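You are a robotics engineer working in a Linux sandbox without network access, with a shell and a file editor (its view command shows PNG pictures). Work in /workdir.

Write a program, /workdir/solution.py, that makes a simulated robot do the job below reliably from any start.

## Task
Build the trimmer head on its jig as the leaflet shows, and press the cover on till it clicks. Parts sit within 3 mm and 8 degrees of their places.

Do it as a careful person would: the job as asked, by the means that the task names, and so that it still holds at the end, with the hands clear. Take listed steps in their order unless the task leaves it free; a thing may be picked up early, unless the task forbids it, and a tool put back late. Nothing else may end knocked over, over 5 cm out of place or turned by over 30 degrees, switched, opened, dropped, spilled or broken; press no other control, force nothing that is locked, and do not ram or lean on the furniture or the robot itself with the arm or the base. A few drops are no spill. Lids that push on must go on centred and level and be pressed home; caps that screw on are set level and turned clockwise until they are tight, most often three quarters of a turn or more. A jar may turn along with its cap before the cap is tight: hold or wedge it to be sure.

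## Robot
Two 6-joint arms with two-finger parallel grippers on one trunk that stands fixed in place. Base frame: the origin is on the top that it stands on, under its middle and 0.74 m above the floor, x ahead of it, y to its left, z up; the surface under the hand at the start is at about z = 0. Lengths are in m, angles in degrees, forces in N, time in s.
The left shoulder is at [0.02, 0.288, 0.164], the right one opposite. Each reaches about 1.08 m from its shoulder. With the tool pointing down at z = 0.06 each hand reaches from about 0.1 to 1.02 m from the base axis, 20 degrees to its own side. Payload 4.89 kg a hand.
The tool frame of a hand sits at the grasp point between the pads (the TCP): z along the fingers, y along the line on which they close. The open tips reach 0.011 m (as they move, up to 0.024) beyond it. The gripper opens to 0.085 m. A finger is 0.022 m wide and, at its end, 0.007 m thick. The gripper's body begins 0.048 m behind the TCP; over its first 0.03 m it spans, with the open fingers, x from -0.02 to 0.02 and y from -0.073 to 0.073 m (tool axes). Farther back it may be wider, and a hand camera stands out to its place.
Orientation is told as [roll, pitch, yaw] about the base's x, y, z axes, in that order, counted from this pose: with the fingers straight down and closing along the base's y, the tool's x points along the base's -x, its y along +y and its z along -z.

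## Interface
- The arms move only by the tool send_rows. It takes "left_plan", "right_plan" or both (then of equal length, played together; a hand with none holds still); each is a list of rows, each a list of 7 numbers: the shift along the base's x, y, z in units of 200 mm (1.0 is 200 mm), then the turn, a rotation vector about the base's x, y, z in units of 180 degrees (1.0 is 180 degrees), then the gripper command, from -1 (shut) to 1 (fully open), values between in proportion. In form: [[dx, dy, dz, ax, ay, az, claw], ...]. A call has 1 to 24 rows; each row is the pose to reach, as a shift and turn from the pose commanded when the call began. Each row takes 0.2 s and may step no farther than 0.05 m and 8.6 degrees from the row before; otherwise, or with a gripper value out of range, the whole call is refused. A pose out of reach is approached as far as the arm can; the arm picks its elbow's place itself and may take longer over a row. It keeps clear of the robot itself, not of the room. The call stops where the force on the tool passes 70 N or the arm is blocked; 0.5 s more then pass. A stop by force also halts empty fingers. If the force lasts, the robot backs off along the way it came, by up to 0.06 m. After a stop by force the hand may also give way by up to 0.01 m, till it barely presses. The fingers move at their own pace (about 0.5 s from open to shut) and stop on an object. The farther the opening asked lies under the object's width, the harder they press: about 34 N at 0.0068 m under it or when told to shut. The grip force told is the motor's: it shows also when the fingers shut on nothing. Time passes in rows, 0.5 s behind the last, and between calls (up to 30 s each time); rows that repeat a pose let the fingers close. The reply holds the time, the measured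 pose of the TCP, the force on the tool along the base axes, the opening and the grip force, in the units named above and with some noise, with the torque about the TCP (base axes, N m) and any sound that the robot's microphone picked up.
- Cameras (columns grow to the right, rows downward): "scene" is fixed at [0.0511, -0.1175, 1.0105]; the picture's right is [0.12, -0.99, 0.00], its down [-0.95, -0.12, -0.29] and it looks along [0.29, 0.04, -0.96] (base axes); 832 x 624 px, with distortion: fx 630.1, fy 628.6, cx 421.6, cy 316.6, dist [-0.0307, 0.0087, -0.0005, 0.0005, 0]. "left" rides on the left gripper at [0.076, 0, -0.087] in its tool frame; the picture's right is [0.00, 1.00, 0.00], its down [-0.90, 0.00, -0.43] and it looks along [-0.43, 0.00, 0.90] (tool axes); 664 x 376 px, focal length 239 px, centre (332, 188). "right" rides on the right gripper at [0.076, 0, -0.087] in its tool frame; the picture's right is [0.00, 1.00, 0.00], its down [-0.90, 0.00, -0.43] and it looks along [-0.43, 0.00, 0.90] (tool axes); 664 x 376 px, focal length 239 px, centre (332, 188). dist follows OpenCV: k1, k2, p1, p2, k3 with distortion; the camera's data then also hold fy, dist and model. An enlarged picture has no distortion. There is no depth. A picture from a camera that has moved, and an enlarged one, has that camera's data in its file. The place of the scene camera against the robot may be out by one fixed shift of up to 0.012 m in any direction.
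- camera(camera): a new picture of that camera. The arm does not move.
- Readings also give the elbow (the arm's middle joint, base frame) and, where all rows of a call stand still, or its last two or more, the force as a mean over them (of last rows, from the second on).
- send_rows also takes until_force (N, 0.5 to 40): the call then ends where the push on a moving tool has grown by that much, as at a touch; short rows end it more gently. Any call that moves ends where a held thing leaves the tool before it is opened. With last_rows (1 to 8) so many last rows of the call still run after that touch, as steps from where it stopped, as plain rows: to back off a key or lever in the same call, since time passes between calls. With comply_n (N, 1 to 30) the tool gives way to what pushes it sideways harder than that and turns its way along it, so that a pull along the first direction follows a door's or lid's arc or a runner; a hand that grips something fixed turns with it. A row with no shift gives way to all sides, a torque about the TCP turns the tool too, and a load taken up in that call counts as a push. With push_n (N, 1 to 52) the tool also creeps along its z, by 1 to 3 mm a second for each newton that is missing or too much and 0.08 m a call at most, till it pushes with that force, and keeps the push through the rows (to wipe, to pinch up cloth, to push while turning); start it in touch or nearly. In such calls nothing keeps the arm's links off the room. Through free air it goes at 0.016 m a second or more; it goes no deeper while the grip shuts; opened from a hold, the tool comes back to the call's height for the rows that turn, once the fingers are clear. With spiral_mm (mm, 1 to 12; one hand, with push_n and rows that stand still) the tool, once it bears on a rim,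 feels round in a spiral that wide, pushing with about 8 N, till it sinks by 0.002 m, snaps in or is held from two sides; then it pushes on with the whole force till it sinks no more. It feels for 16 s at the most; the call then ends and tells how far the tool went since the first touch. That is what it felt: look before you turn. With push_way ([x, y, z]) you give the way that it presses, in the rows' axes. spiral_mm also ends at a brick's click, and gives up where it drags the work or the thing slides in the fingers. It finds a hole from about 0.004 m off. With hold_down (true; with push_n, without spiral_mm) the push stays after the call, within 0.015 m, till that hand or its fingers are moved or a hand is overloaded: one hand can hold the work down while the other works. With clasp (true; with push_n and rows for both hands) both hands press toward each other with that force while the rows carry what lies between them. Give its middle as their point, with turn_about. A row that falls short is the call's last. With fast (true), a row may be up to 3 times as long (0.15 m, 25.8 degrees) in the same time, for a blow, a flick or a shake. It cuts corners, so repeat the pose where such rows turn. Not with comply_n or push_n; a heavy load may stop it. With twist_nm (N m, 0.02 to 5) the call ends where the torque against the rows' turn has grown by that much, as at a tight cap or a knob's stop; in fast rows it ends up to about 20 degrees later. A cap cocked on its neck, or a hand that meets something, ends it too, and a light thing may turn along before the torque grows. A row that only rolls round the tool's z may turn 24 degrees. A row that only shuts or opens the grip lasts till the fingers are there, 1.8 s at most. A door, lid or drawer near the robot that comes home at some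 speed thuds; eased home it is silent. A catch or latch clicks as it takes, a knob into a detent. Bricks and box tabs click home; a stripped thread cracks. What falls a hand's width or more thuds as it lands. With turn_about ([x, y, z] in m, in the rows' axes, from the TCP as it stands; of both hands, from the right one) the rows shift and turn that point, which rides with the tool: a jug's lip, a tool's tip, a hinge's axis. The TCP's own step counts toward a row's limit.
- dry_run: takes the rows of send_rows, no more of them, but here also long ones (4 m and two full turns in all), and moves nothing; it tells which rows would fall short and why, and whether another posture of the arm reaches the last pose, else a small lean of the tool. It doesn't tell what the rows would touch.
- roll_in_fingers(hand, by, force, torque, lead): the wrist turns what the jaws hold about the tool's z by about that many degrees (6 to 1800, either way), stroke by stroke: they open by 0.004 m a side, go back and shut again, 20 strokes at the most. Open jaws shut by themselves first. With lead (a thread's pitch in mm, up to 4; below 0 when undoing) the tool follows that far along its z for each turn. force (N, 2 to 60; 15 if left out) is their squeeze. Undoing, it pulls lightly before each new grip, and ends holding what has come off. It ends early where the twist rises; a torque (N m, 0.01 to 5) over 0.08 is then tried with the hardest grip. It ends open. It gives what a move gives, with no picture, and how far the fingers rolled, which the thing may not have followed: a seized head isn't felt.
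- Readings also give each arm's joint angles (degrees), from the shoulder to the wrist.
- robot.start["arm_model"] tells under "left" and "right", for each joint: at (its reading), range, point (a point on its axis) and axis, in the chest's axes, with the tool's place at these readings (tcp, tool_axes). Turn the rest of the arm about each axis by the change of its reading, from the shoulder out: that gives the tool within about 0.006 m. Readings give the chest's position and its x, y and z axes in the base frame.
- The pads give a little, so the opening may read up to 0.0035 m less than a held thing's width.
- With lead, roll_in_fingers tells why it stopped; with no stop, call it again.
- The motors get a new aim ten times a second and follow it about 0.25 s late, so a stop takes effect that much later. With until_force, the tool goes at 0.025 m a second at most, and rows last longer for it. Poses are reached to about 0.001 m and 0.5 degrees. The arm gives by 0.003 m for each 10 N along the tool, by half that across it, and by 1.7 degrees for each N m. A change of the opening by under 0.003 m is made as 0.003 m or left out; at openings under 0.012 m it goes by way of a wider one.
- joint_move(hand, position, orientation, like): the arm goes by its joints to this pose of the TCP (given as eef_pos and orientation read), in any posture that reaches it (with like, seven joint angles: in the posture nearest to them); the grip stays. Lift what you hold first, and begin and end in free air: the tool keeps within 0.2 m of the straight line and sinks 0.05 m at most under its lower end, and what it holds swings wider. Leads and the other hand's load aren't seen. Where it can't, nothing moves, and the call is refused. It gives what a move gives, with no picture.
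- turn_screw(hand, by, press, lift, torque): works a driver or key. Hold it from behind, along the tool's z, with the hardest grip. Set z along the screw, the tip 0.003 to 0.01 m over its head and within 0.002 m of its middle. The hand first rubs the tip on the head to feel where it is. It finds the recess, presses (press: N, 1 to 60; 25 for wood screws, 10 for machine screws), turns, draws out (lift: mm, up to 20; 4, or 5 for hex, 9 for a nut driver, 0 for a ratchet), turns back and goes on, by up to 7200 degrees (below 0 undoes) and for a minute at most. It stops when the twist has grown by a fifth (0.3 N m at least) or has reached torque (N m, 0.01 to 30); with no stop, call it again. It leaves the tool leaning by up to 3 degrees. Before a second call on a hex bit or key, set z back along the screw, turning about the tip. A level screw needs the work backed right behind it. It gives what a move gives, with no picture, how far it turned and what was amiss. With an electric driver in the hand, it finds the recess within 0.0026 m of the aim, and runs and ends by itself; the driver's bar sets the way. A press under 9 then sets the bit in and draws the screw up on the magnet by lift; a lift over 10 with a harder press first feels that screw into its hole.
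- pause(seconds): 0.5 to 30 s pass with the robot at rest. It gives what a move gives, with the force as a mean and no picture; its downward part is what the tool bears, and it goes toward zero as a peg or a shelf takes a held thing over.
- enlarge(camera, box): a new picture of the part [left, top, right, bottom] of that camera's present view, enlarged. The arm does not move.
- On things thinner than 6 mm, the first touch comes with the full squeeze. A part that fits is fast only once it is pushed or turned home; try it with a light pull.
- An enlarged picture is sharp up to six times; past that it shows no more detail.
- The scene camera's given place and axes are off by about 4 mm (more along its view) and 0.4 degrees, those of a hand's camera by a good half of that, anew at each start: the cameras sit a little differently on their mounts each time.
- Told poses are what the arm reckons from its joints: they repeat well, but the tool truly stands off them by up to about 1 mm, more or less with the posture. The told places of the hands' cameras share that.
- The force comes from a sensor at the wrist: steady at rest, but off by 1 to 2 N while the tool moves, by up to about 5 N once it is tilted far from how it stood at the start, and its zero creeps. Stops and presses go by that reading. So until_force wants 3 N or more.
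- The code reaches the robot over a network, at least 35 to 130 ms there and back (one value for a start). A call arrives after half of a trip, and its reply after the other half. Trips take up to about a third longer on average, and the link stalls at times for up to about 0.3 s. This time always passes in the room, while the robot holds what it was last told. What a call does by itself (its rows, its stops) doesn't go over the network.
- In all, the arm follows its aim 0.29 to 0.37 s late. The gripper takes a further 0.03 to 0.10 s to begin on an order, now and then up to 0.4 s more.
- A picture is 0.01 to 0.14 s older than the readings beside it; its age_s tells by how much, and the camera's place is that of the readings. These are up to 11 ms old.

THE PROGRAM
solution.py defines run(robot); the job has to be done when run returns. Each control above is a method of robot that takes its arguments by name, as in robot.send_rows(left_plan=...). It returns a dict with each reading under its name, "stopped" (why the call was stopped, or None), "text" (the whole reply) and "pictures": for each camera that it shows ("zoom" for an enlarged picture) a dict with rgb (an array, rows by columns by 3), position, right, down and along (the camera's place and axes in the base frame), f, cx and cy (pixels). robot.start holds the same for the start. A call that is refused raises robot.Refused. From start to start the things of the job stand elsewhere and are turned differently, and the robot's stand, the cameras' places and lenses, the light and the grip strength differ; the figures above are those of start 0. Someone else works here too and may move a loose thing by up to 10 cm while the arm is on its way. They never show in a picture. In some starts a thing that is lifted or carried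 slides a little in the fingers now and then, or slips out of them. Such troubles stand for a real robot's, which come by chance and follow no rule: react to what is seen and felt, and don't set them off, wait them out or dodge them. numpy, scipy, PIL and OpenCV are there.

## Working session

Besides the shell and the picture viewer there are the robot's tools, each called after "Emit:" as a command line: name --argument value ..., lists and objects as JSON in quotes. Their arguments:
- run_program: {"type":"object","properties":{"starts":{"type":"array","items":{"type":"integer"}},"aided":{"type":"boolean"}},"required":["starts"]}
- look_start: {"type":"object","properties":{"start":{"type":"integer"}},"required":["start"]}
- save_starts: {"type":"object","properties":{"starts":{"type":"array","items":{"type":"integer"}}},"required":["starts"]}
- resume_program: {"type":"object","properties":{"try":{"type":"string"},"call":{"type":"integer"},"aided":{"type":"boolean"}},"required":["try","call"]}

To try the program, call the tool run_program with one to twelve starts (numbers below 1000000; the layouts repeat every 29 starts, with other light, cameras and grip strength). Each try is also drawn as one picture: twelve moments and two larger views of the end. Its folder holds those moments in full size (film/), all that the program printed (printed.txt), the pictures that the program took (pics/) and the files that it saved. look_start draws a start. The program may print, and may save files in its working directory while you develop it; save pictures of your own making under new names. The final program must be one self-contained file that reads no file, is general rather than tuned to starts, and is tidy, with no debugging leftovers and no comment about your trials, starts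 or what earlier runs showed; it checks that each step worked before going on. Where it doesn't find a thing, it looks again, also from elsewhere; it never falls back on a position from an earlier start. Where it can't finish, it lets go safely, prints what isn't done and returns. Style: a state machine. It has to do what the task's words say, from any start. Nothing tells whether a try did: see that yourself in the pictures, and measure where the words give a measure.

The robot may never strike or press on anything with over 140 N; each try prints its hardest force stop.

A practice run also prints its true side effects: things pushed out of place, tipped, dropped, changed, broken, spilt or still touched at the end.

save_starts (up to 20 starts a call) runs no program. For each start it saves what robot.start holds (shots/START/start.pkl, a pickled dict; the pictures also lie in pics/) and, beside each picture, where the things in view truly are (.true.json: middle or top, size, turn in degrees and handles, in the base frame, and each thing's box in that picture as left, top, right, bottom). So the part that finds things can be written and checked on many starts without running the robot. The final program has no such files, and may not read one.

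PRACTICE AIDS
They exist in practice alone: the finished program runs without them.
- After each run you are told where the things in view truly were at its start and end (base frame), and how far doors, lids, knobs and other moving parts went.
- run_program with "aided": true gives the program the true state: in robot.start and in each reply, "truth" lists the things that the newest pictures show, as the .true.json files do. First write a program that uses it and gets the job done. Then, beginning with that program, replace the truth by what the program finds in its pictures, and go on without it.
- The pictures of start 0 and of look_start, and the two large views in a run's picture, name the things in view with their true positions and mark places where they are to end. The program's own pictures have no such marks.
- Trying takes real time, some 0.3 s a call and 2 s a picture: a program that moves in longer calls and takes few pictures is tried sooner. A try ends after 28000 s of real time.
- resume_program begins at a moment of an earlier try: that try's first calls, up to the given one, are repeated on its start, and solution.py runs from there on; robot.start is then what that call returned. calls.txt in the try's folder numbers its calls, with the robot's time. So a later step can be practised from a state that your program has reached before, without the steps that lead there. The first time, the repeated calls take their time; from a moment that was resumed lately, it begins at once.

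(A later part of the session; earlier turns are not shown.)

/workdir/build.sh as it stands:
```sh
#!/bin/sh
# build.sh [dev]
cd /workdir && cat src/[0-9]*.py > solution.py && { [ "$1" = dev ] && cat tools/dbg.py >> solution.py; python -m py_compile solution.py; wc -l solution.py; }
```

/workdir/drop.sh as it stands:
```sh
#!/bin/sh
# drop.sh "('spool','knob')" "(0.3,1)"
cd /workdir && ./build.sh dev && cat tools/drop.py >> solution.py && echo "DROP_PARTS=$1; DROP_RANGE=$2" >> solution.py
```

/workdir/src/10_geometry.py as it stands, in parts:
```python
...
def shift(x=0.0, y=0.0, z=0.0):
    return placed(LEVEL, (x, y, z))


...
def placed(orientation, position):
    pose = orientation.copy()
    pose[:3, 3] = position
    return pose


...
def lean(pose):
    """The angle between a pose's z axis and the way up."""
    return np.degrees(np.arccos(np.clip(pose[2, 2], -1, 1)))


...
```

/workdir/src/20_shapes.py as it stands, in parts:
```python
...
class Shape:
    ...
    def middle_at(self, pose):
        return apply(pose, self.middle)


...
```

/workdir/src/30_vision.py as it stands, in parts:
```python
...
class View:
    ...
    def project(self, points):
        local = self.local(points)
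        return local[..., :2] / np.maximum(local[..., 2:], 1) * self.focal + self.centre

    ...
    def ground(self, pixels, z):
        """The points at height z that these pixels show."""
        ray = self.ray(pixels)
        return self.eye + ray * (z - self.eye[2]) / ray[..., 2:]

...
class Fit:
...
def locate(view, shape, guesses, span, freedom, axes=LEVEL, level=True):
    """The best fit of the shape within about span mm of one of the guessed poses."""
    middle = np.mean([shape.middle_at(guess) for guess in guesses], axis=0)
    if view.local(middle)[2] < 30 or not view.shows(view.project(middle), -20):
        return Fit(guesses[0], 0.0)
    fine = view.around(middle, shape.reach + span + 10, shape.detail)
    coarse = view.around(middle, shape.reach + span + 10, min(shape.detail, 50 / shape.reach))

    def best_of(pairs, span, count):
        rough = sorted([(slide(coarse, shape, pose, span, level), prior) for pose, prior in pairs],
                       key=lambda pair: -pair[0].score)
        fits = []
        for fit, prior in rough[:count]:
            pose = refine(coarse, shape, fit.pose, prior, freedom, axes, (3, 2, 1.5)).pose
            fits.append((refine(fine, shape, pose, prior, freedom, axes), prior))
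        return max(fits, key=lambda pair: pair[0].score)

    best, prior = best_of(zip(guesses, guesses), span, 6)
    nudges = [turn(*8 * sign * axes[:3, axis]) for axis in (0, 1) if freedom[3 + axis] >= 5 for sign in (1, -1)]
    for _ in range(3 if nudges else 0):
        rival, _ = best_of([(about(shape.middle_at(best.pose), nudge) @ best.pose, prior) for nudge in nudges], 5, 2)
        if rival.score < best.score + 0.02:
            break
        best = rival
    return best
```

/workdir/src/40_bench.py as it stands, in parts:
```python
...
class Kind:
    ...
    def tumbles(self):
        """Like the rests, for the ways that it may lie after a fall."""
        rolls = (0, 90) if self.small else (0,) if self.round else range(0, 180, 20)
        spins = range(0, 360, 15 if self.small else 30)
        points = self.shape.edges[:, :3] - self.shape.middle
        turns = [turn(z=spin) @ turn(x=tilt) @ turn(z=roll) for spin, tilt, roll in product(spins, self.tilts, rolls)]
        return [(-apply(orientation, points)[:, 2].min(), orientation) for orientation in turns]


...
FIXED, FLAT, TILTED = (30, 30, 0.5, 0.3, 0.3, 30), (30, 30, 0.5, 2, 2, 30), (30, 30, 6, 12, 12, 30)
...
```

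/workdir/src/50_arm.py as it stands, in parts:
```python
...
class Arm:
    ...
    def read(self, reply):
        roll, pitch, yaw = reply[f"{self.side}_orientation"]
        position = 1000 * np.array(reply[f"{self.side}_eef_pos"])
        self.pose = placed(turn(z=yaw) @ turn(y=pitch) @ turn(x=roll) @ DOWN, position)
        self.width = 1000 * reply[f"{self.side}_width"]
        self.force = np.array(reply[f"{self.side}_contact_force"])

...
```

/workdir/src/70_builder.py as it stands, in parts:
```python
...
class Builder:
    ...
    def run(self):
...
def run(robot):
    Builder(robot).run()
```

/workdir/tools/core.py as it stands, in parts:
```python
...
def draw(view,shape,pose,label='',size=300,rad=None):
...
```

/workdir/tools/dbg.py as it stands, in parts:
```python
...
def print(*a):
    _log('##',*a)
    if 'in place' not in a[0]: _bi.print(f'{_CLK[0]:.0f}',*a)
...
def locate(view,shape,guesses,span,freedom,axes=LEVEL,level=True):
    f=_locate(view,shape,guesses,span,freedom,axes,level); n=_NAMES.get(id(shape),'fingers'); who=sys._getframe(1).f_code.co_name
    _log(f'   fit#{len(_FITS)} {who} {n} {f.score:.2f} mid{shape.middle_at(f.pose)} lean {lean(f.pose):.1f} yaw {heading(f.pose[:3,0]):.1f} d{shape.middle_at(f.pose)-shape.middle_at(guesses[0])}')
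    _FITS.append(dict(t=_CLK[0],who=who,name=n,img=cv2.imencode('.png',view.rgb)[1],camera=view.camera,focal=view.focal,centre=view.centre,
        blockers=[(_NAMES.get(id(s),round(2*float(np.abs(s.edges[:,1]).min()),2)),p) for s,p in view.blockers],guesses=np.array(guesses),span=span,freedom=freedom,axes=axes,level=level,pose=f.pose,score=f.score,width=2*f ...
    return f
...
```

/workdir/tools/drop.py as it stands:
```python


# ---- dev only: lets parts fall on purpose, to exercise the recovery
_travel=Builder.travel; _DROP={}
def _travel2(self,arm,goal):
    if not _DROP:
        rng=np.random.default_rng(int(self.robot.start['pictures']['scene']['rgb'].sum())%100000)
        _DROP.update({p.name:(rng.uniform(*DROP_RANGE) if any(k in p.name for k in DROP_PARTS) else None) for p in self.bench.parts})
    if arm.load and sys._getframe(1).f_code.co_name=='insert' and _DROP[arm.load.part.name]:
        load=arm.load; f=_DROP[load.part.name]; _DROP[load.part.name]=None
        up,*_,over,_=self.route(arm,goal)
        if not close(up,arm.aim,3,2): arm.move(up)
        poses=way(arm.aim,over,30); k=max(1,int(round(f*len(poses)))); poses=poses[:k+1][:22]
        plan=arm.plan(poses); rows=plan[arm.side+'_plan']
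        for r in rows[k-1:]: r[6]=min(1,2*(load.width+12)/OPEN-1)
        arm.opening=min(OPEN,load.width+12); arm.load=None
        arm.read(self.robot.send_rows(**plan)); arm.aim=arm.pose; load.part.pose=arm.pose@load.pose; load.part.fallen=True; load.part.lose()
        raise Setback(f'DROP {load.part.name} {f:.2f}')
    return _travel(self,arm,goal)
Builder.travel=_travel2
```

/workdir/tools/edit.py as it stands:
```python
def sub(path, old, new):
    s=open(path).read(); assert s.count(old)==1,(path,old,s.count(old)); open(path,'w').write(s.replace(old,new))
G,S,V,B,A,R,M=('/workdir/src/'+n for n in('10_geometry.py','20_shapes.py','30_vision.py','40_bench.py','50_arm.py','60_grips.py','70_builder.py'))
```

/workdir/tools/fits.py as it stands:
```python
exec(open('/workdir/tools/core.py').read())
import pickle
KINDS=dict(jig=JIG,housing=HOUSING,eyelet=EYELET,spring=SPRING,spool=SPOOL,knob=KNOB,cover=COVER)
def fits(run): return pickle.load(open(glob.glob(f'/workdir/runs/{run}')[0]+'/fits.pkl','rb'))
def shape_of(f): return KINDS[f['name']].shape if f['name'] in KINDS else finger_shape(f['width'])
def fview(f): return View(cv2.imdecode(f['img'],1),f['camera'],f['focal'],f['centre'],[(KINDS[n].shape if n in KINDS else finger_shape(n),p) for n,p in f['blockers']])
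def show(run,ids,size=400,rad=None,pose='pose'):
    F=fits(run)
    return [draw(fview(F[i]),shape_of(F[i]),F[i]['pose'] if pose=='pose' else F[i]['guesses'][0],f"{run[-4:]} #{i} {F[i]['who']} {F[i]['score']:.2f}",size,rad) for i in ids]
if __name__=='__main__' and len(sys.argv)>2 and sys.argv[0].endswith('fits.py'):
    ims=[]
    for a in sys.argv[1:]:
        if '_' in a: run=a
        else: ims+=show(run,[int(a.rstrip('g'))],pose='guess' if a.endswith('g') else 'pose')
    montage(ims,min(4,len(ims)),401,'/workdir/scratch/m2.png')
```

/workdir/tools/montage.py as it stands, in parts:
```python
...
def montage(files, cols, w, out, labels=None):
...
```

Emit:
run_program --starts '[0,2,3,9,12,16,20,21]'

```text
start 0: the program ran to its end; ended at 360 s after 226 calls; force stops 0; side effects: none; picture: runs/015_start0/film.png
truly, at the start (base frame, m): head housing middle [0.445, 0.158, 0.03], turned -134.0 degrees; line eyelet middle [0.325, 0.238, 0.021], turned -4.0 degrees; line eyelet middle [0.219, 0.075, 0.011], turned -155.0 degrees; feed spring middle [0.24, -0.066, 0.01], turned 6.0 degrees; wound spool middle [0.481, -0.147, 0.028], turned 61.0 degrees; bump knob middle [0.318, -0.285, 0.025], turned -78.0 degrees; head cover middle [0.437, -0.318, 0.023], turned 165.0 degrees; head leaflet middle [0.645, 0.0, 0.133], turned -90.0 degrees; head jig middle [0.375, 0.0, 0.029], turned -90.0 degrees; head kit board middle [0.375, 0.0, 0.009], turned -90.0 degrees
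truly, at the end (base frame, m): head housing middle [0.407, 0.087, 0.044], turned -58.0 degrees; line eyelet middle [0.374, 0.104, 0.032], turned 140.0 degrees; line eyelet middle [0.385, 0.125, 0.037], turned -58.0 degrees; feed spring middle [0.24, -0.066, 0.01], turned 6.0 degrees; wound spool middle [0.481, -0.147, 0.028], turned 61.0 degrees; bump knob middle [0.318, -0.285, 0.025], turned -78.0 degrees; head cover middle [0.437, -0.318, 0.023], turned 165.0 degrees; towel middle [0.338, 0.554, 0.022], its own corners [[0.307, 0.636, 0.003], [0.23, 0.559, 0.008], [0.449, 0.498, 0.003], [0.395, 0.624, 0.021]], 25% lying open
36 insert: the housing slipped out of the fingers
121 insert: DROP second eyelet 0.94
200 grasp: the fingers met something on their way down to the second eyelet
221 grasp: the fingers met something on their way down to the second eyelet
255 set_down: the second eyelet slipped out of the fingers
272 inspect: the second eyelet is not where it was
288 inspect: the second eyelet is not where it was
304 inspect: the second eyelet is not where it was
321 inspect: the second eyelet is not where it was
338 inspect: the second eyelet is not where it was
355 inspect: the second eyelet is not where it was
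360 not done: second eyelet, spring, spool, knob, cover

start 2: the program ran to its end; ended at 449 s after 354 calls; force stops 0; side effects: none; picture: runs/015_start2/film.png
truly, at the start (base frame, m): head housing middle [0.405, 0.238, 0.03], turned -80.0 degrees; line eyelet middle [0.242, 0.129, 0.011], turned -165.0 degrees; line eyelet middle [0.361, 0.328, 0.021], turned -141.0 degrees; feed spring middle [0.228, -0.079, 0.01], turned 1.0 degrees; wound spool middle [0.425, -0.09, 0.028], turned -90.0 degrees; bump knob middle [0.333, -0.248, 0.025], turned -94.0 degrees; head cover middle [0.473, -0.246, 0.021], turned 68.0 degrees; head leaflet middle [0.635, 0.084, 0.133], turned -91.0 degrees; head jig middle [0.375, 0.05, 0.029], turned -90.0 degrees; head kit board middle [0.375, 0.05, 0.009], turned -90.0 degrees
truly, at the end (base frame, m): head housing middle [0.375, 0.05, 0.058], turned -90.0 degrees; line eyelet middle [0.376, 0.094, 0.063], turned -90.0 degrees; line eyelet middle [0.375, 0.007, 0.063], turned 89.0 degrees; wound spool middle [0.375, 0.05, 0.067], turned -177.0 degrees; bump knob middle [0.219, -0.171, 0.022], turned 26.0 degrees; head cover middle [0.473, -0.246, 0.021], turned 68.0 degrees; towel middle [0.338, 0.604, 0.022], its own corners [[0.307, 0.686, 0.003], [0.23, 0.609, 0.008], [0.449, 0.548, 0.003], [0.395, 0.674, 0.021]], 25% lying open
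83 insert: DROP second eyelet 0.92
201 grasp: the spring has been moved
205 inspect: the spring is not where it was
231 insert: DROP spring 0.63
287 insert: DROP spool 0.89
337 insert: DROP knob 0.84
353 inspect: the knob is not where it was
366 inspect: the knob is not where it was
378 inspect: the knob is not where it was
392 inspect: the knob is not where it was
404 inspect: the knob is not where it was
417 grasp: the knob is out of reach
420 inspect: the knob is not where it was
433 inspect: the knob is not where it was
446 inspect: the knob is not where it was
449 not done: knob, cover

start 3: the program ran to its end; ended at 485 s after 353 calls; force stops 0; side effects: none; picture: runs/015_start3/film.png
truly, at the start (base frame, m): head housing middle [0.41, 0.205, 0.03], turned -90.0 degrees; line eyelet middle [0.399, 0.279, 0.021], turned 13.0 degrees; line eyelet middle [0.259, 0.148, 0.021], turned -72.0 degrees; feed spring middle [0.239, 0.046, 0.01], turned 34.0 degrees; wound spool middle [0.425, -0.09, 0.028], turned -90.0 degrees; bump knob middle [0.315, -0.165, 0.025], turned -90.0 degrees; head cover middle [0.521, -0.235, 0.019], turned 7.0 degrees; head leaflet middle [0.616, 0.096, 0.133], turned -88.0 degrees; head jig middle [0.375, 0.05, 0.029], turned -90.0 degrees; head kit board middle [0.375, 0.05, 0.009], turned -90.0 degrees
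truly, at the end (base frame, m): head housing middle [0.376, 0.05, 0.058], turned -89.0 degrees; line eyelet middle [0.376, 0.007, 0.063], turned -89.0 degrees; line eyelet middle [0.376, 0.094, 0.063], turned -89.0 degrees; feed spring middle [0.375, 0.05, 0.052], turned 68.0 degrees; wound spool middle [0.381, -0.09, 0.047], turned -10.0 degrees; bump knob middle [0.315, -0.165, 0.025], turned -90.0 degrees; head cover middle [0.521, -0.235, 0.019], turned 7.0 degrees; towel middle [0.338, 0.604, 0.022], its own corners [[0.307, 0.686, 0.003], [0.23, 0.609, 0.008], [0.449, 0.548, 0.003], [0.395, 0.674, 0.021]], 25% lying open
37 insert: the housing stopped 7.4 mm from its seat
89 insert: DROP second eyelet 0.80
220 insert: DROP spring 0.69
337 insert: DROP spool 0.86
382 inspect: the spool is not where it was
396 inspect: the spool is not where it was
410 inspect: the spool is not where it was
424 inspect: the spool is not where it was
438 inspect: the spool is not where it was
453 inspect: the spool is not where it was
467 inspect: the spool is not where it was
481 inspect: the spool is not where it was
485 not done: spool, knob, cover

start 9: the program ran to its end; ended at 866 s after 305 calls; force stops 0; side effects: none; picture: runs/015_start9/film.png
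truly, at the start (base frame, m): head housing middle [0.403, 0.145, 0.03], turned 94.0 degrees; line eyelet middle [0.436, 0.236, 0.021], turned -1.0 degrees; line eyelet middle [0.468, 0.222, 0.021], turned 56.0 degrees; feed spring middle [0.291, -0.157, 0.02], turned 82.0 degrees; wound spool middle [0.398, -0.13, 0.028], turned -115.0 degrees; bump knob middle [0.259, 0.054, 0.025], turned -107.0 degrees; head cover middle [0.448, -0.311, 0.022], turned -25.0 degrees; head leaflet middle [0.623, -0.005, 0.133], turned -91.0 degrees; head jig middle [0.375, 0.0, 0.029], turned -90.0 degrees; head kit board middle [0.375, 0.0, 0.009], turned -90.0 degrees
truly, at the end (base frame, m): head housing middle [0.375, 0.0, 0.058], turned 90.0 degrees; line eyelet middle [0.406, 0.075, 0.022], turned -84.0 degrees; line eyelet middle [0.376, 0.043, 0.063], turned 90.0 degrees; feed spring middle [0.291, -0.157, 0.02], turned 82.0 degrees; wound spool middle [0.398, -0.13, 0.028], turned -115.0 degrees; bump knob middle [0.259, 0.054, 0.025], turned -107.0 degrees; head cover middle [0.448, -0.311, 0.022], turned -25.0 degrees; towel middle [0.338, 0.554, 0.022], its own corners [[0.307, 0.636, 0.003], [0.23, 0.559, 0.008], [0.449, 0.498, 0.003], [0.395, 0.624, 0.021]], 25% lying open
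83 insert: DROP second eyelet 0.65
170 inspect: the second eyelet is not where it was
263 inspect: the second eyelet is not where it was
360 inspect: the second eyelet is not where it was
455 inspect: the second eyelet is not where it was
546 inspect: the second eyelet is not where it was
644 inspect: the second eyelet is not where it was
685 inspect: the second eyelet is not where it was
780 inspect: the second eyelet is not where it was
861 inspect: the second eyelet is not where it was
866 not done: second eyelet, spring, spool, knob, cover

start 12: the program ran to its end; ended at 601 s after 392 calls; force stops 0; side effects: none; picture: runs/015_start12/film.png
truly, at the start (base frame, m): head housing middle [0.455, 0.22, 0.03], turned 149.0 degrees; line eyelet middle [0.32, 0.212, 0.021], turned -15.0 degrees; line eyelet middle [0.326, 0.268, 0.021], turned -89.0 degrees; feed spring middle [0.268, -0.006, 0.02], turned 72.0 degrees; wound spool middle [0.425, -0.09, 0.028], turned -90.0 degrees; bump knob middle [0.337, -0.245, 0.025], turned 86.0 degrees; head cover middle [0.454, -0.232, 0.023], turned 61.0 degrees; head leaflet middle [0.645, 0.05, 0.133], turned -90.0 degrees; head jig middle [0.375, 0.05, 0.029], turned -90.0 degrees; head kit board middle [0.375, 0.05, 0.009], turned -90.0 degrees; towel middle [0.338, 0.604, 0.022], its own corners [[0.307, 0.686, 0.003], [0.23, 0.609, 0.008], [0.449, 0.548, 0.003], [0.395, 0.674, 0.021]], 25% lying open
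truly, at the end (base frame, m): head housing middle [0.375, 0.05, 0.058], turned 89.0 degrees; line eyelet middle [0.376, 0.093, 0.063], turned -90.0 degrees; line eyelet middle [0.375, 0.007, 0.063], turned -91.0 degrees; feed spring middle [0.375, 0.05, 0.052], turned -134.0 degrees; wound spool middle [0.374, -0.118, 0.047], turned 170.0 degrees; bump knob middle [0.337, -0.245, 0.025], turned 86.0 degrees; head cover middle [0.454, -0.232, 0.023], turned 61.0 degrees; towel middle [0.338, 0.604, 0.022], its own corners [[0.307, 0.686, 0.003], [0.23, 0.609, 0.008], [0.449, 0.548, 0.003], [0.395, 0.674, 0.021]], 25% lying open
65 insert: the first eyelet slipped out of the fingers
119 insert: DROP second eyelet 0.77
216 insert: DROP spring 0.74
305 insert: DROP spool 0.81
349 inspect: the spool is not where it was
384 inspect: the spool is not where it was
421 inspect: the spool is not where it was
458 inspect: the spool is not where it was
494 inspect: the spool is not where it was
528 inspect: the spool is not where it was
564 inspect: the spool is not where it was
597 inspect: the spool is not where it was
601 not done: spool, knob, cover

start 16: the program ran to its end; ended at 502 s after 354 calls; force stops 0; side effects: none; picture: runs/015_start16/film.png
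truly, at the start (base frame, m): head housing middle [0.434, 0.184, 0.03], turned -80.0 degrees; line eyelet middle [0.277, 0.102, 0.021], turned -158.0 degrees; line eyelet middle [0.311, 0.16, 0.021], turned -105.0 degrees; feed spring middle [0.229, -0.026, 0.01], turned -93.0 degrees; wound spool middle [0.425, -0.14, 0.028], turned -90.0 degrees; bump knob middle [0.318, -0.155, 0.025], turned -138.0 degrees; head cover middle [0.319, -0.291, 0.023], turned -112.0 degrees; head leaflet middle [0.638, 0.045, 0.133], turned -90.0 degrees
truly, at the end (base frame, m): head housing middle [0.376, 0.0, 0.058], turned -90.0 degrees; line eyelet middle [0.376, 0.043, 0.063], turned -90.0 degrees; line eyelet middle [0.376, -0.044, 0.063], turned -90.0 degrees; wound spool middle [0.376, -0.001, 0.067], turned -64.0 degrees; bump knob middle [0.347, -0.117, 0.032], turned 149.0 degrees; head cover middle [0.319, -0.291, 0.023], turned -112.0 degrees; towel middle [0.338, 0.554, 0.022], its own corners [[0.307, 0.636, 0.003], [0.23, 0.559, 0.008], [0.449, 0.498, 0.003], [0.395, 0.624, 0.021]], 25% lying open
82 insert: DROP second eyelet 0.96
227 insert: DROP spring 0.64
281 insert: DROP spool 0.61
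334 insert: DROP knob 0.77
351 inspect: the knob is not where it was
366 inspect: the knob is not where it was
381 inspect: the knob is not where it was
395 inspect: the knob is not where it was
410 inspect: the knob is not where it was
425 inspect: the knob is not where it was
458 grasp: the knob has been moved
478 grasp: the knob has been moved
497 grasp: the knob has been moved
502 not done: knob, cover

start 20: the program ran to its end; ended at 784 s after 456 calls; force stops 0; side effects: none; picture: runs/015_start20/film.png
truly, at the start (base frame, m): head housing middle [0.469, 0.249, 0.03], turned -173.0 degrees; line eyelet middle [0.305, 0.213, 0.021], turned -81.0 degrees; line eyelet middle [0.335, 0.174, 0.021], turned 149.0 degrees; feed spring middle [0.279, 0.077, 0.02], turned -173.0 degrees; wound spool middle [0.401, -0.087, 0.028], turned -90.0 degrees; bump knob middle [0.315, -0.165, 0.025], turned -90.0 degrees; head cover middle [0.457, -0.27, 0.021], turned 75.0 degrees; head leaflet middle [0.648, 0.093, 0.133], turned -88.0 degrees; head jig middle [0.375, 0.05, 0.029], turned -90.0 degrees; head kit board middle [0.375, 0.05, 0.009], turned -90.0 degrees
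truly, at the end (base frame, m): head housing middle [0.374, 0.05, 0.058], turned -90.0 degrees; line eyelet middle [0.375, 0.007, 0.063], turned -90.0 degrees; wound spool middle [0.375, 0.05, 0.067], turned -90.0 degrees; bump knob middle [0.375, 0.05, 0.088], turned 71.0 degrees; head cover middle [0.374, 0.05, 0.078], turned 138.0 degrees; towel middle [0.338, 0.604, 0.022], its own corners [[0.307, 0.686, 0.003], [0.23, 0.609, 0.008], [0.449, 0.548, 0.003], [0.395, 0.674, 0.021]], 25% lying open
87 insert: DROP second eyelet 0.92
220 insert: DROP spring 0.97
306 grasp: the fingers met something on their way down to the spring
334 grasp: the fingers met something on their way down to the spring
362 grasp: the fingers met something on their way down to the spring
392 grasp: the fingers met something on their way down to the spring
418 grasp: the fingers met something on their way down to the spring
444 grasp: the fingers met something on their way down to the spring
510 grasp: the spring is not between the fingers
563 insert: DROP spool 0.99
629 insert: DROP knob 0.79
717 insert: DROP cover 0.97
784 the head is built and its cover has clicked

start 21: the program ran to its end; ended at 443 s after 332 calls; force stops 0; side effects: none; picture: runs/015_start21/film.png
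truly, at the start (base frame, m): head housing middle [0.466, 0.195, 0.03], turned -139.0 degrees; line eyelet middle [0.348, 0.241, 0.021], turned 123.0 degrees; line eyelet middle [0.333, 0.096, 0.021], turned -90.0 degrees; feed spring middle [0.258, -0.174, 0.02], turned 49.0 degrees; wound spool middle [0.449, -0.16, 0.028], turned 2.0 degrees; bump knob middle [0.331, -0.208, 0.025], turned -135.0 degrees; head cover middle [0.428, -0.35, 0.02], turned 113.0 degrees; head leaflet middle [0.645, 0.0, 0.133], turned -90.0 degrees; head jig middle [0.375, 0.0, 0.029], turned -90.0 degrees; head kit board middle [0.375, 0.0, 0.009], turned -90.0 degrees
truly, at the end (base frame, m): head housing middle [0.375, 0.0, 0.058], turned -90.0 degrees; line eyelet middle [0.376, -0.043, 0.063], turned 90.0 degrees; wound spool middle [0.376, 0.0, 0.067], turned 3.0 degrees; bump knob middle [0.375, 0.001, 0.088], turned 147.0 degrees; head cover middle [0.375, 0.0, 0.078], turned 116.0 degrees; towel middle [0.338, 0.554, 0.022], its own corners [[0.307, 0.636, 0.003], [0.23, 0.559, 0.008], [0.449, 0.498, 0.003], [0.395, 0.624, 0.021]], 25% lying open
86 insert: DROP second eyelet 0.61
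182 insert: DROP spring 0.87
252 insert: DROP spool 0.98
310 insert: DROP knob 0.97
330 inspect: the knob is not where it was
391 insert: DROP cover 0.78
443 the head is built and its cover has clicked
```

```bash
cd /workdir
grep -v "^ *[0-9.]*    [lr] n" runs/015_start0/log.txt | awk '$1>185 && $1<256' | grep -v "identify" | cut -c1-170; awk '$1>238 && $1<256' runs/015_start0/log.txt | grep "  l n" | cut -c1-150
for s in 2 16 3 12; do echo == $s; grep -E "fit#|INSPECT|SEARCH" runs/015_start$s/log.txt | tail -9 | cut -c1-120; done
```

```text
 189.1    fit#86 find eyelet 0.58 mid[355.6  25.7  47.6] lean 90.1 yaw 24.7 d[ 2.1  1.5 -5.2]
 189.1    fit#87 find eyelet 0.28 mid[344.8  31.2  83.8] lean 89.3 yaw 16.1 d[ 5.3  6.7 -1. ]
 189.1 GRASP second eyelet left cpu 71
 189.1    grips [(38.9, 'MOVE', 49, '[355.6  25.7  68.4] rv[ 0.  0. 90.]'), (38.9, 'MOVE', 49, '[355.6  25.7  68.4] rv[ -0.  -0. -90.]')]
 197.3    fit#88 track eyelet 0.83 mid[355.6  25.5  47.5] lean 90.1 yaw 62.4 d[-0.  -0.2 -0.2]
 200.2 ## grasp: the fingers met something on their way down to the second eyelet
 200.2 RECOVER second eyelet left cpu 73
 201.2 INSPECT second eyelet left cpu 73
 206.2    fit#89 find eyelet 0.21 mid[367.9  42.8  36.7] lean 1.8 yaw 103.4 d[ 7.5 17.4 -0.1]
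 206.2    fit#90 find eyelet 0.55 mid[355.6  25.5  47.5] lean 90.2 yaw 16.2 d[ 2.4 -0.  -5.3]
 206.2    fit#91 find eyelet 0.29 mid[357.9  21.9  83.8] lean 90.1 yaw 168.5 d[19.1 -3.9 -1. ]
 206.2    fit#92 find eyelet 0.20 mid[348.   40.2  38.5] lean 74.9 yaw 45.1 d[-11.   14.7  -1.3]
 206.2    fit#93 find eyelet 0.60 mid[357.5  25.   45.1] lean 67.1 yaw -133.4 d[  5.6  -0.5 -10.6]
 206.2    fit#94 find eyelet 0.27 mid[349.   33.5  78.8] lean 68.3 yaw -166.6 d[11.6  7.7 -8.9]
 206.2 GRASP second eyelet left cpu 79
 206.2    grips [(40.0, 'MOVE', 49, '[355.6  25.5  68.3] rv[ 0.  0. 90.]'), (40.0, 'MOVE', 49, '[355.6  25.5  68.3] rv[ -0.  -0. -90.]')]
 218.5    fit#95 track eyelet 0.79 mid[355.4  25.8  47.7] lean 90.1 yaw -155.0 d[-0.2  0.3  0.2]
 221.4 ## grasp: the fingers met something on their way down to the second eyelet
 221.4 RECOVER second eyelet left cpu 80
 222.3 INSPECT second eyelet left cpu 80
 229.4    fit#96 find eyelet 0.18 mid[362.   19.9  35.6] lean 91.1 yaw 127.4 d[ 1.8 -5.9 -1.2]
 229.4    fit#97 find eyelet 0.54 mid[355.3  25.4  47.6] lean 90.3 yaw 2.0 d[ 2.2 -0.4 -5.2]
 229.4    fit#98 find eyelet 0.25 mid[344.3  31.   83.9] lean 89.0 yaw 16.2 d[ 5.5  5.2 -0.9]
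 229.4    fit#99 find eyelet 0.54 mid[355.1  25.4  47.9] lean 90.1 yaw -163.2 d[-3.8 -0.4  8.2]
 229.4    fit#100 find eyelet 0.58 mid[357.   25.2  45.2] lean 67.2 yaw -133.0 d[  5.2  -0.6 -10.5]
 229.4    fit#101 find eyelet 0.37 mid[339.8  22.9  80.7] lean 67.2 yaw 128.4 d[ 2.3 -2.9 -7.1]
 229.4 GRASP second eyelet right cpu 87
 229.4    grips [(38.1, 'MOVE', 49, '[355.3  25.4  68.4] rv[ 0.  0. 90.]'), (38.1, 'MOVE', 49, '[355.3  25.4  68.4] rv[ -0.  -0. -90.]')]
 242.2    fit#102 track eyelet 0.65 mid[355.   25.5  47.5] lean 90.9 yaw 111.2 d[-0.3  0.1 -0.1]
 246.2    fit#103 track eyelet 0.67 mid[354.9  25.5  47.6] lean 89.9 yaw 52.3 d[-0.1  0.   0.1]
 252.3 SET_DOWN second eyelet right cpu 88
 255.2 ## set_down: the second eyelet slipped out of the fingers
 255.2 RECOVER second eyelet right cpu 89
== 2
 426.6 INSPECT knob right cpu 89
 432.8    fit#134 find knob 0.19 mid[ 225.5 -169.9   10.3] lean 9.9 yaw 0.0 d[ 1.9  1.5 -4.7]
 432.8    fit#135 find knob 0.36 mid[ 218.2 -171.8   23.9] lean 101.3 yaw 2.6 d[-1.2 -0.4 -0.7]
 434.3 SEARCH knob right cpu 90
 439.4    fit#136 find knob 0.14 mid[ 214.5 -170.2    5.7] lean 3.1 yaw 0.0 d[-6.3 -2.2 -9.3]
 439.4    fit#137 find knob 0.63 mid[ 219.7 -171.1   25. ] lean 106.8 yaw 5.0 d[-3.3 -2.7  0.5]
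 439.4 INSPECT knob right cpu 91
 445.6    fit#138 find knob 0.19 mid[ 225.6 -170.    10.7] lean 10.6 yaw 0.1 d[ 1.5  1.2 -4.3]
 445.6    fit#139 find knob 0.36 mid[ 218.3 -171.8   23.6] lean 101.5 yaw 2.3 d[-1.5 -0.7 -0.9]
== 16
 484.8    fit#183 find knob 0.13 mid[353.1  42.3  57.4] lean 3.6 yaw -0.0 d[-16.9  -5.8   0.3]
 484.8    fit#184 find knob 0.12 mid[376.1  41.2  86.7] lean 5.8 yaw -0.1 d[20.1 -7.5 -2.4]
 484.8    fit#185 find knob 0.09 mid[342.7  40.9 100.1] lean 7.2 yaw -0.1 d[-7.9 -7.9 -1.5]
 484.8    fit#186 find knob 0.42 mid[390.9  51.8  47.1] lean 86.8 yaw 179.8 d[11.   4.1 12.5]
 484.8    fit#187 find knob 0.47 mid[361.3  50.9  46.9] lean 93.3 yaw 0.0 d[-11.6   2.9  -3.7]
 484.8    fit#188 find knob 0.46 mid[369.5  51.7  49.6] lean 87.0 yaw 179.9 d[  3.6   3.5 -17. ]
 484.8    fit#189 find knob 0.47 mid[335.8  48.5  89.9] lean 93.1 yaw -0.2 d[-16.   -0.3  -8.8]
 484.8    fit#190 find knob 0.48 mid[336.5  47.1 114.6] lean 93.1 yaw -0.1 d[-9.8 -1.9  3.5]
 497.4    fit#191 track knob 0.26 mid[338.9  54.7 116.5] lean 103.4 yaw -0.1 d[2.4 7.5 1.9]
== 3
 460.6 INSPECT spool left cpu 118
 467.0    fit#153 find spool 0.09 mid[411.7 -72.5  22.7] lean 5.0 yaw -0.1 d[21.7 17.6 -5.5]
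 467.0    fit#154 find spool 0.33 mid[380.6 -88.4  46.6] lean 86.1 yaw 173.8 d[-3.2  1.8  4.5]
 469.3 SEARCH spool right cpu 119
 474.2    fit#155 find spool 0.14 mid[382.4 -73.3  35.6] lean 1.2 yaw 0.0 d[-6.3 30.7  7.4]
 474.2    fit#156 find spool 0.68 mid[381.9 -90.1  46.1] lean 89.7 yaw 170.1 d[-5.3  5.5  3.9]
 474.2 INSPECT spool right cpu 121
 480.7    fit#157 find spool 0.08 mid[411.4 -72.6  26.6] lean 1.6 yaw -0.0 d[21.4 17.3 -1.6]
 480.7    fit#158 find spool 0.37 mid[388.3 -86.3  35.6] lean 85.0 yaw 176.3 d[ 4.6  3.8 -6.5]
== 12
 571.1    fit#277 find spool 0.18 mid[366.4  56.9  49.6] lean 13.1 yaw 0.1 d[-6.8  2.9  6.1]
 571.1    fit#278 find spool 0.13 mid[348.   57.7  57.1] lean 3.9 yaw -0.1 d[-23.9  -0.8  -2.3]
 571.1    fit#279 find spool 0.25 mid[329.1  70.   65.1] lean 86.4 yaw -85.8 d[-42.9  12.1   7.7]
 571.1    fit#280 find spool 0.23 mid[381.9  65.2  65.4] lean 141.0 yaw 117.2 d[11.1  2.7 -7.9]
 571.1    fit#281 find spool 0.13 mid[376.  -90.6  30.2] lean 1.4 yaw 0.0 d[ 2.8 29.3  2.7]
 571.1    fit#282 find spool 0.64 mid[ 373.4 -118.6   46.2] lean 90.4 yaw 170.4 d[1.2 3.2 4.8]
 571.1 INSPECT spool right cpu 196
 597.3    fit#283 find spool 0.09 mid[366.8 -99.5  27.4] lean 6.7 yaw -0.0 d[-14.8  19.2  -0.1]
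 597.3    fit#284 find spool 0.25 mid[ 369.  -116.2   49.9] lean 97.7 yaw -2.0 d[-6.5  2.4  8.5]
```

```bash
cd /workdir && cat > scratch/v.py <<'E'
exec(open('/workdir/tools/fits.py').read())
z=300
ims=show('015_start0',[103],z,60)+show('015_start2',[137,139],z,45)+show('015_start16',[187],z,70)+show('015_start3',[156,158],z,70)+show('015_start12',[284],z,70)
F=fits('015_start9'); ids=[i for i,f in enumerate(F) if f['name']=='eyelet' and f['t']>83 and norm(shape_of(f).middle_at(f['pose'])[:2]-[406,75])<12]
ids.sort(key=lambda i:-F[i]['score']); print([(i,round(F[i]['score'],2),round(F[i]['t'])) for i in ids[:8]])
ims+=show('015_start9',ids[:1],z,35)
montage(ims,4,z+1,'/workdir/scratch/m2.png')
E
python scratch/v.py; grep -B1 -A7 "INSPECT second" runs/015_start9/log.txt | grep -E "fit#" | sed -n '3,9p' | cut -c1-110;  awk '$1>83 && $1<160' runs/015_start9/log.txt | grep "fit#" | sort -k6 -r | head -5 | cut -c1-110
```

```text
[(72, 0.51, 93), (69, 0.36, 93), (71, 0.34, 93)]
  93.1    fit#78 find eyelet 0.34 mid[376.   -2.9  54.5] lean 22.8 yaw -16.0 d[ -9.7 -13.8  -1.1]
 169.6    fit#79 find eyelet 0.41 mid[ 544.2 -112.9   10. ] lean 93.5 yaw 5.2 d[17.4  7.5 -1. ]
 169.6    fit#80 find eyelet 0.43 mid[ 524.4 -131.9   15.7] lean 23.4 yaw -0.9 d[ -1.1 -11.5   1.7]
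 177.6    fit#130 find eyelet 0.56 mid[ 524.5 -133.7   14.6] lean 21.9 yaw -0.6 d[  3.  -16.   -9.8]
 263.4    fit#131 find eyelet 0.41 mid[ 544.7 -163.3    5.4] lean 89.5 yaw -77.2 d[18.3 -2.4 -5.6]
 263.4    fit#132 find eyelet 0.52 mid[ 544.7 -163.2    9.7] lean 65.2 yaw 173.4 d[19.5 -2.2 -4.3]
 271.5    fit#182 find eyelet 0.60 mid[ 520.6 -143.6   23.7] lean 25.6 yaw -1.0 d[ 2.3 14.3 -0.8]
  93.1    fit#49 find eyelet 0.28 mid[535.3 -91.2   5.4] lean 85.6 yaw 8.9 d[17.  12.9 -5.6]
  93.1    fit#35 find eyelet 0.48 mid[486.4  54.4   7.8] lean 74.8 yaw 138.8 d[  5.3 -10.   -6.2]
  93.1    fit#31 find eyelet 0.46 mid[484.8 -56.2  15.3] lean 74.8 yaw -139.5 d[2.1 7.  1.4]
  93.1    fit#29 find eyelet 0.27 mid[484.2 -54.3   5.4] lean 88.6 yaw 156.7 d[ 0.6  8.3 -5.6]
  93.1    fit#36 find eyelet 0.46 mid[484.1  56.5  16.3] lean 74.7 yaw 138.9 d[  6.  -10.5  -8.2]
```

View /workdir/scratch/m2.png

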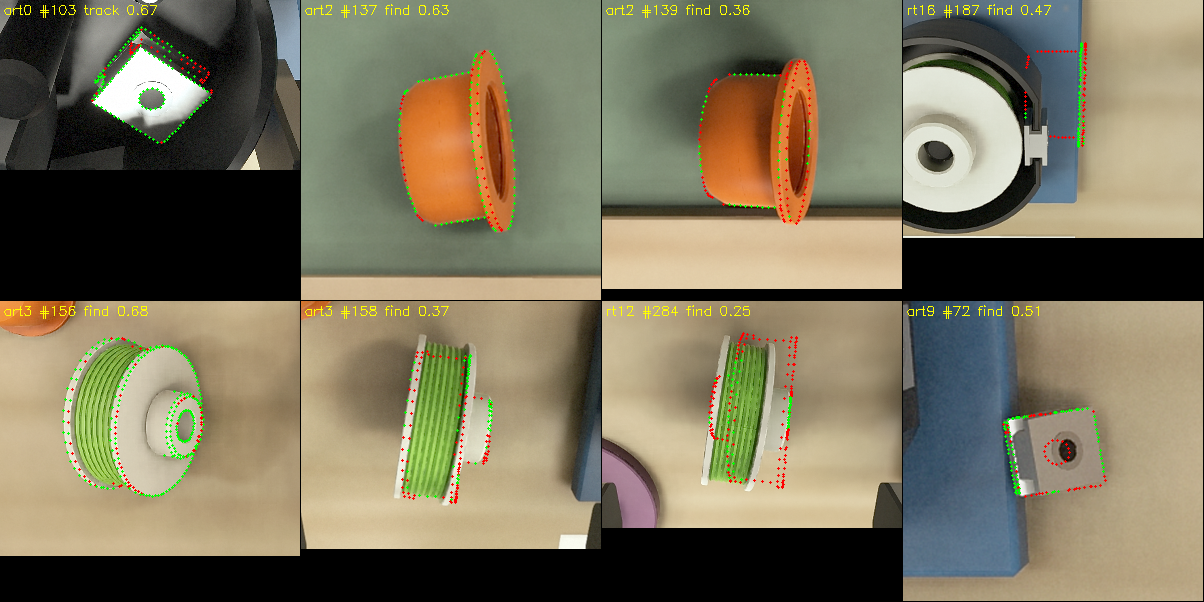

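```bash
cd /workdir && python - <<'E'
exec(open('/workdir/tools/edit.py').read())
sub(V,'best_of(zip(guesses, guesses), span, 6)','best_of(zip(guesses, guesses), span, max(6, len(guesses) // 10))')
sub(B,'''        spins = range(0, 360, 15 if self.small else 30)
''','''        spins = range(0, 360, 30 if len(rolls) > 2 else 15)
''')
E
cat > scratch/t.py <<'E'
exec(open('/workdir/tools/fits.py').read())
import time
ims=[]
def test(run,i,floors,prev=None):
    F=fits(run); f=F[i]; K=KINDS[f['name']]; v=replace(fview(f),in_sight=.75); S=K.shape
    pt=S.middle_at(f['guesses'][0]); t=time.time(); res=[]
    for fl in floors:
        g=[placed(o,v.ground(v.project(pt),fl+h))@shift(*-S.middle) for h,o in K.tumbles]
        res.append(locate(v,S,g,f['span'],TILTED))
    if prev: res.append(locate(v,S,[F[prev]['pose']],6,TILTED))
    r=max(res,key=lambda x:x.score)
    print(run,i,f['name'],'was %.2f'%f['score'],[round(x.score,2) for x in res],S.middle_at(r.pose),'lean %.0f'%lean(r.pose),'%.1fs'%(time.time()-t))
    ims.append(draw(v,S,r.pose,f'{run[-3:]} {i} {r.score:.2f}',380,S.reach*1.15))
test('015_start2',139,[0],137); test('015_start3',158,[10],156); test('015_start12',284,[10],282); test('015_start9',72,[10,26])
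montage(ims,4,381,'/workdir/scratch/m2.png')
E
python scratch/t.py
```

```text
015_start2 139 knob was 0.36 [0.36, 0.66] [ 219.24 -170.93   20.76] lean 107 0.7s
015_start3 158 spool was 0.37 [0.58, 0.58] [379.52 -89.77  48.5 ] lean 91 1.7s
015_start12 284 spool was 0.25 [0.53, 0.53] [ 371.82 -118.79   49.25] lean 92 1.4s
015_start9 72 eyelet was 0.51 [0.26, 0.54] [404.54  77.73  30.14] lean 69 2.8s
```

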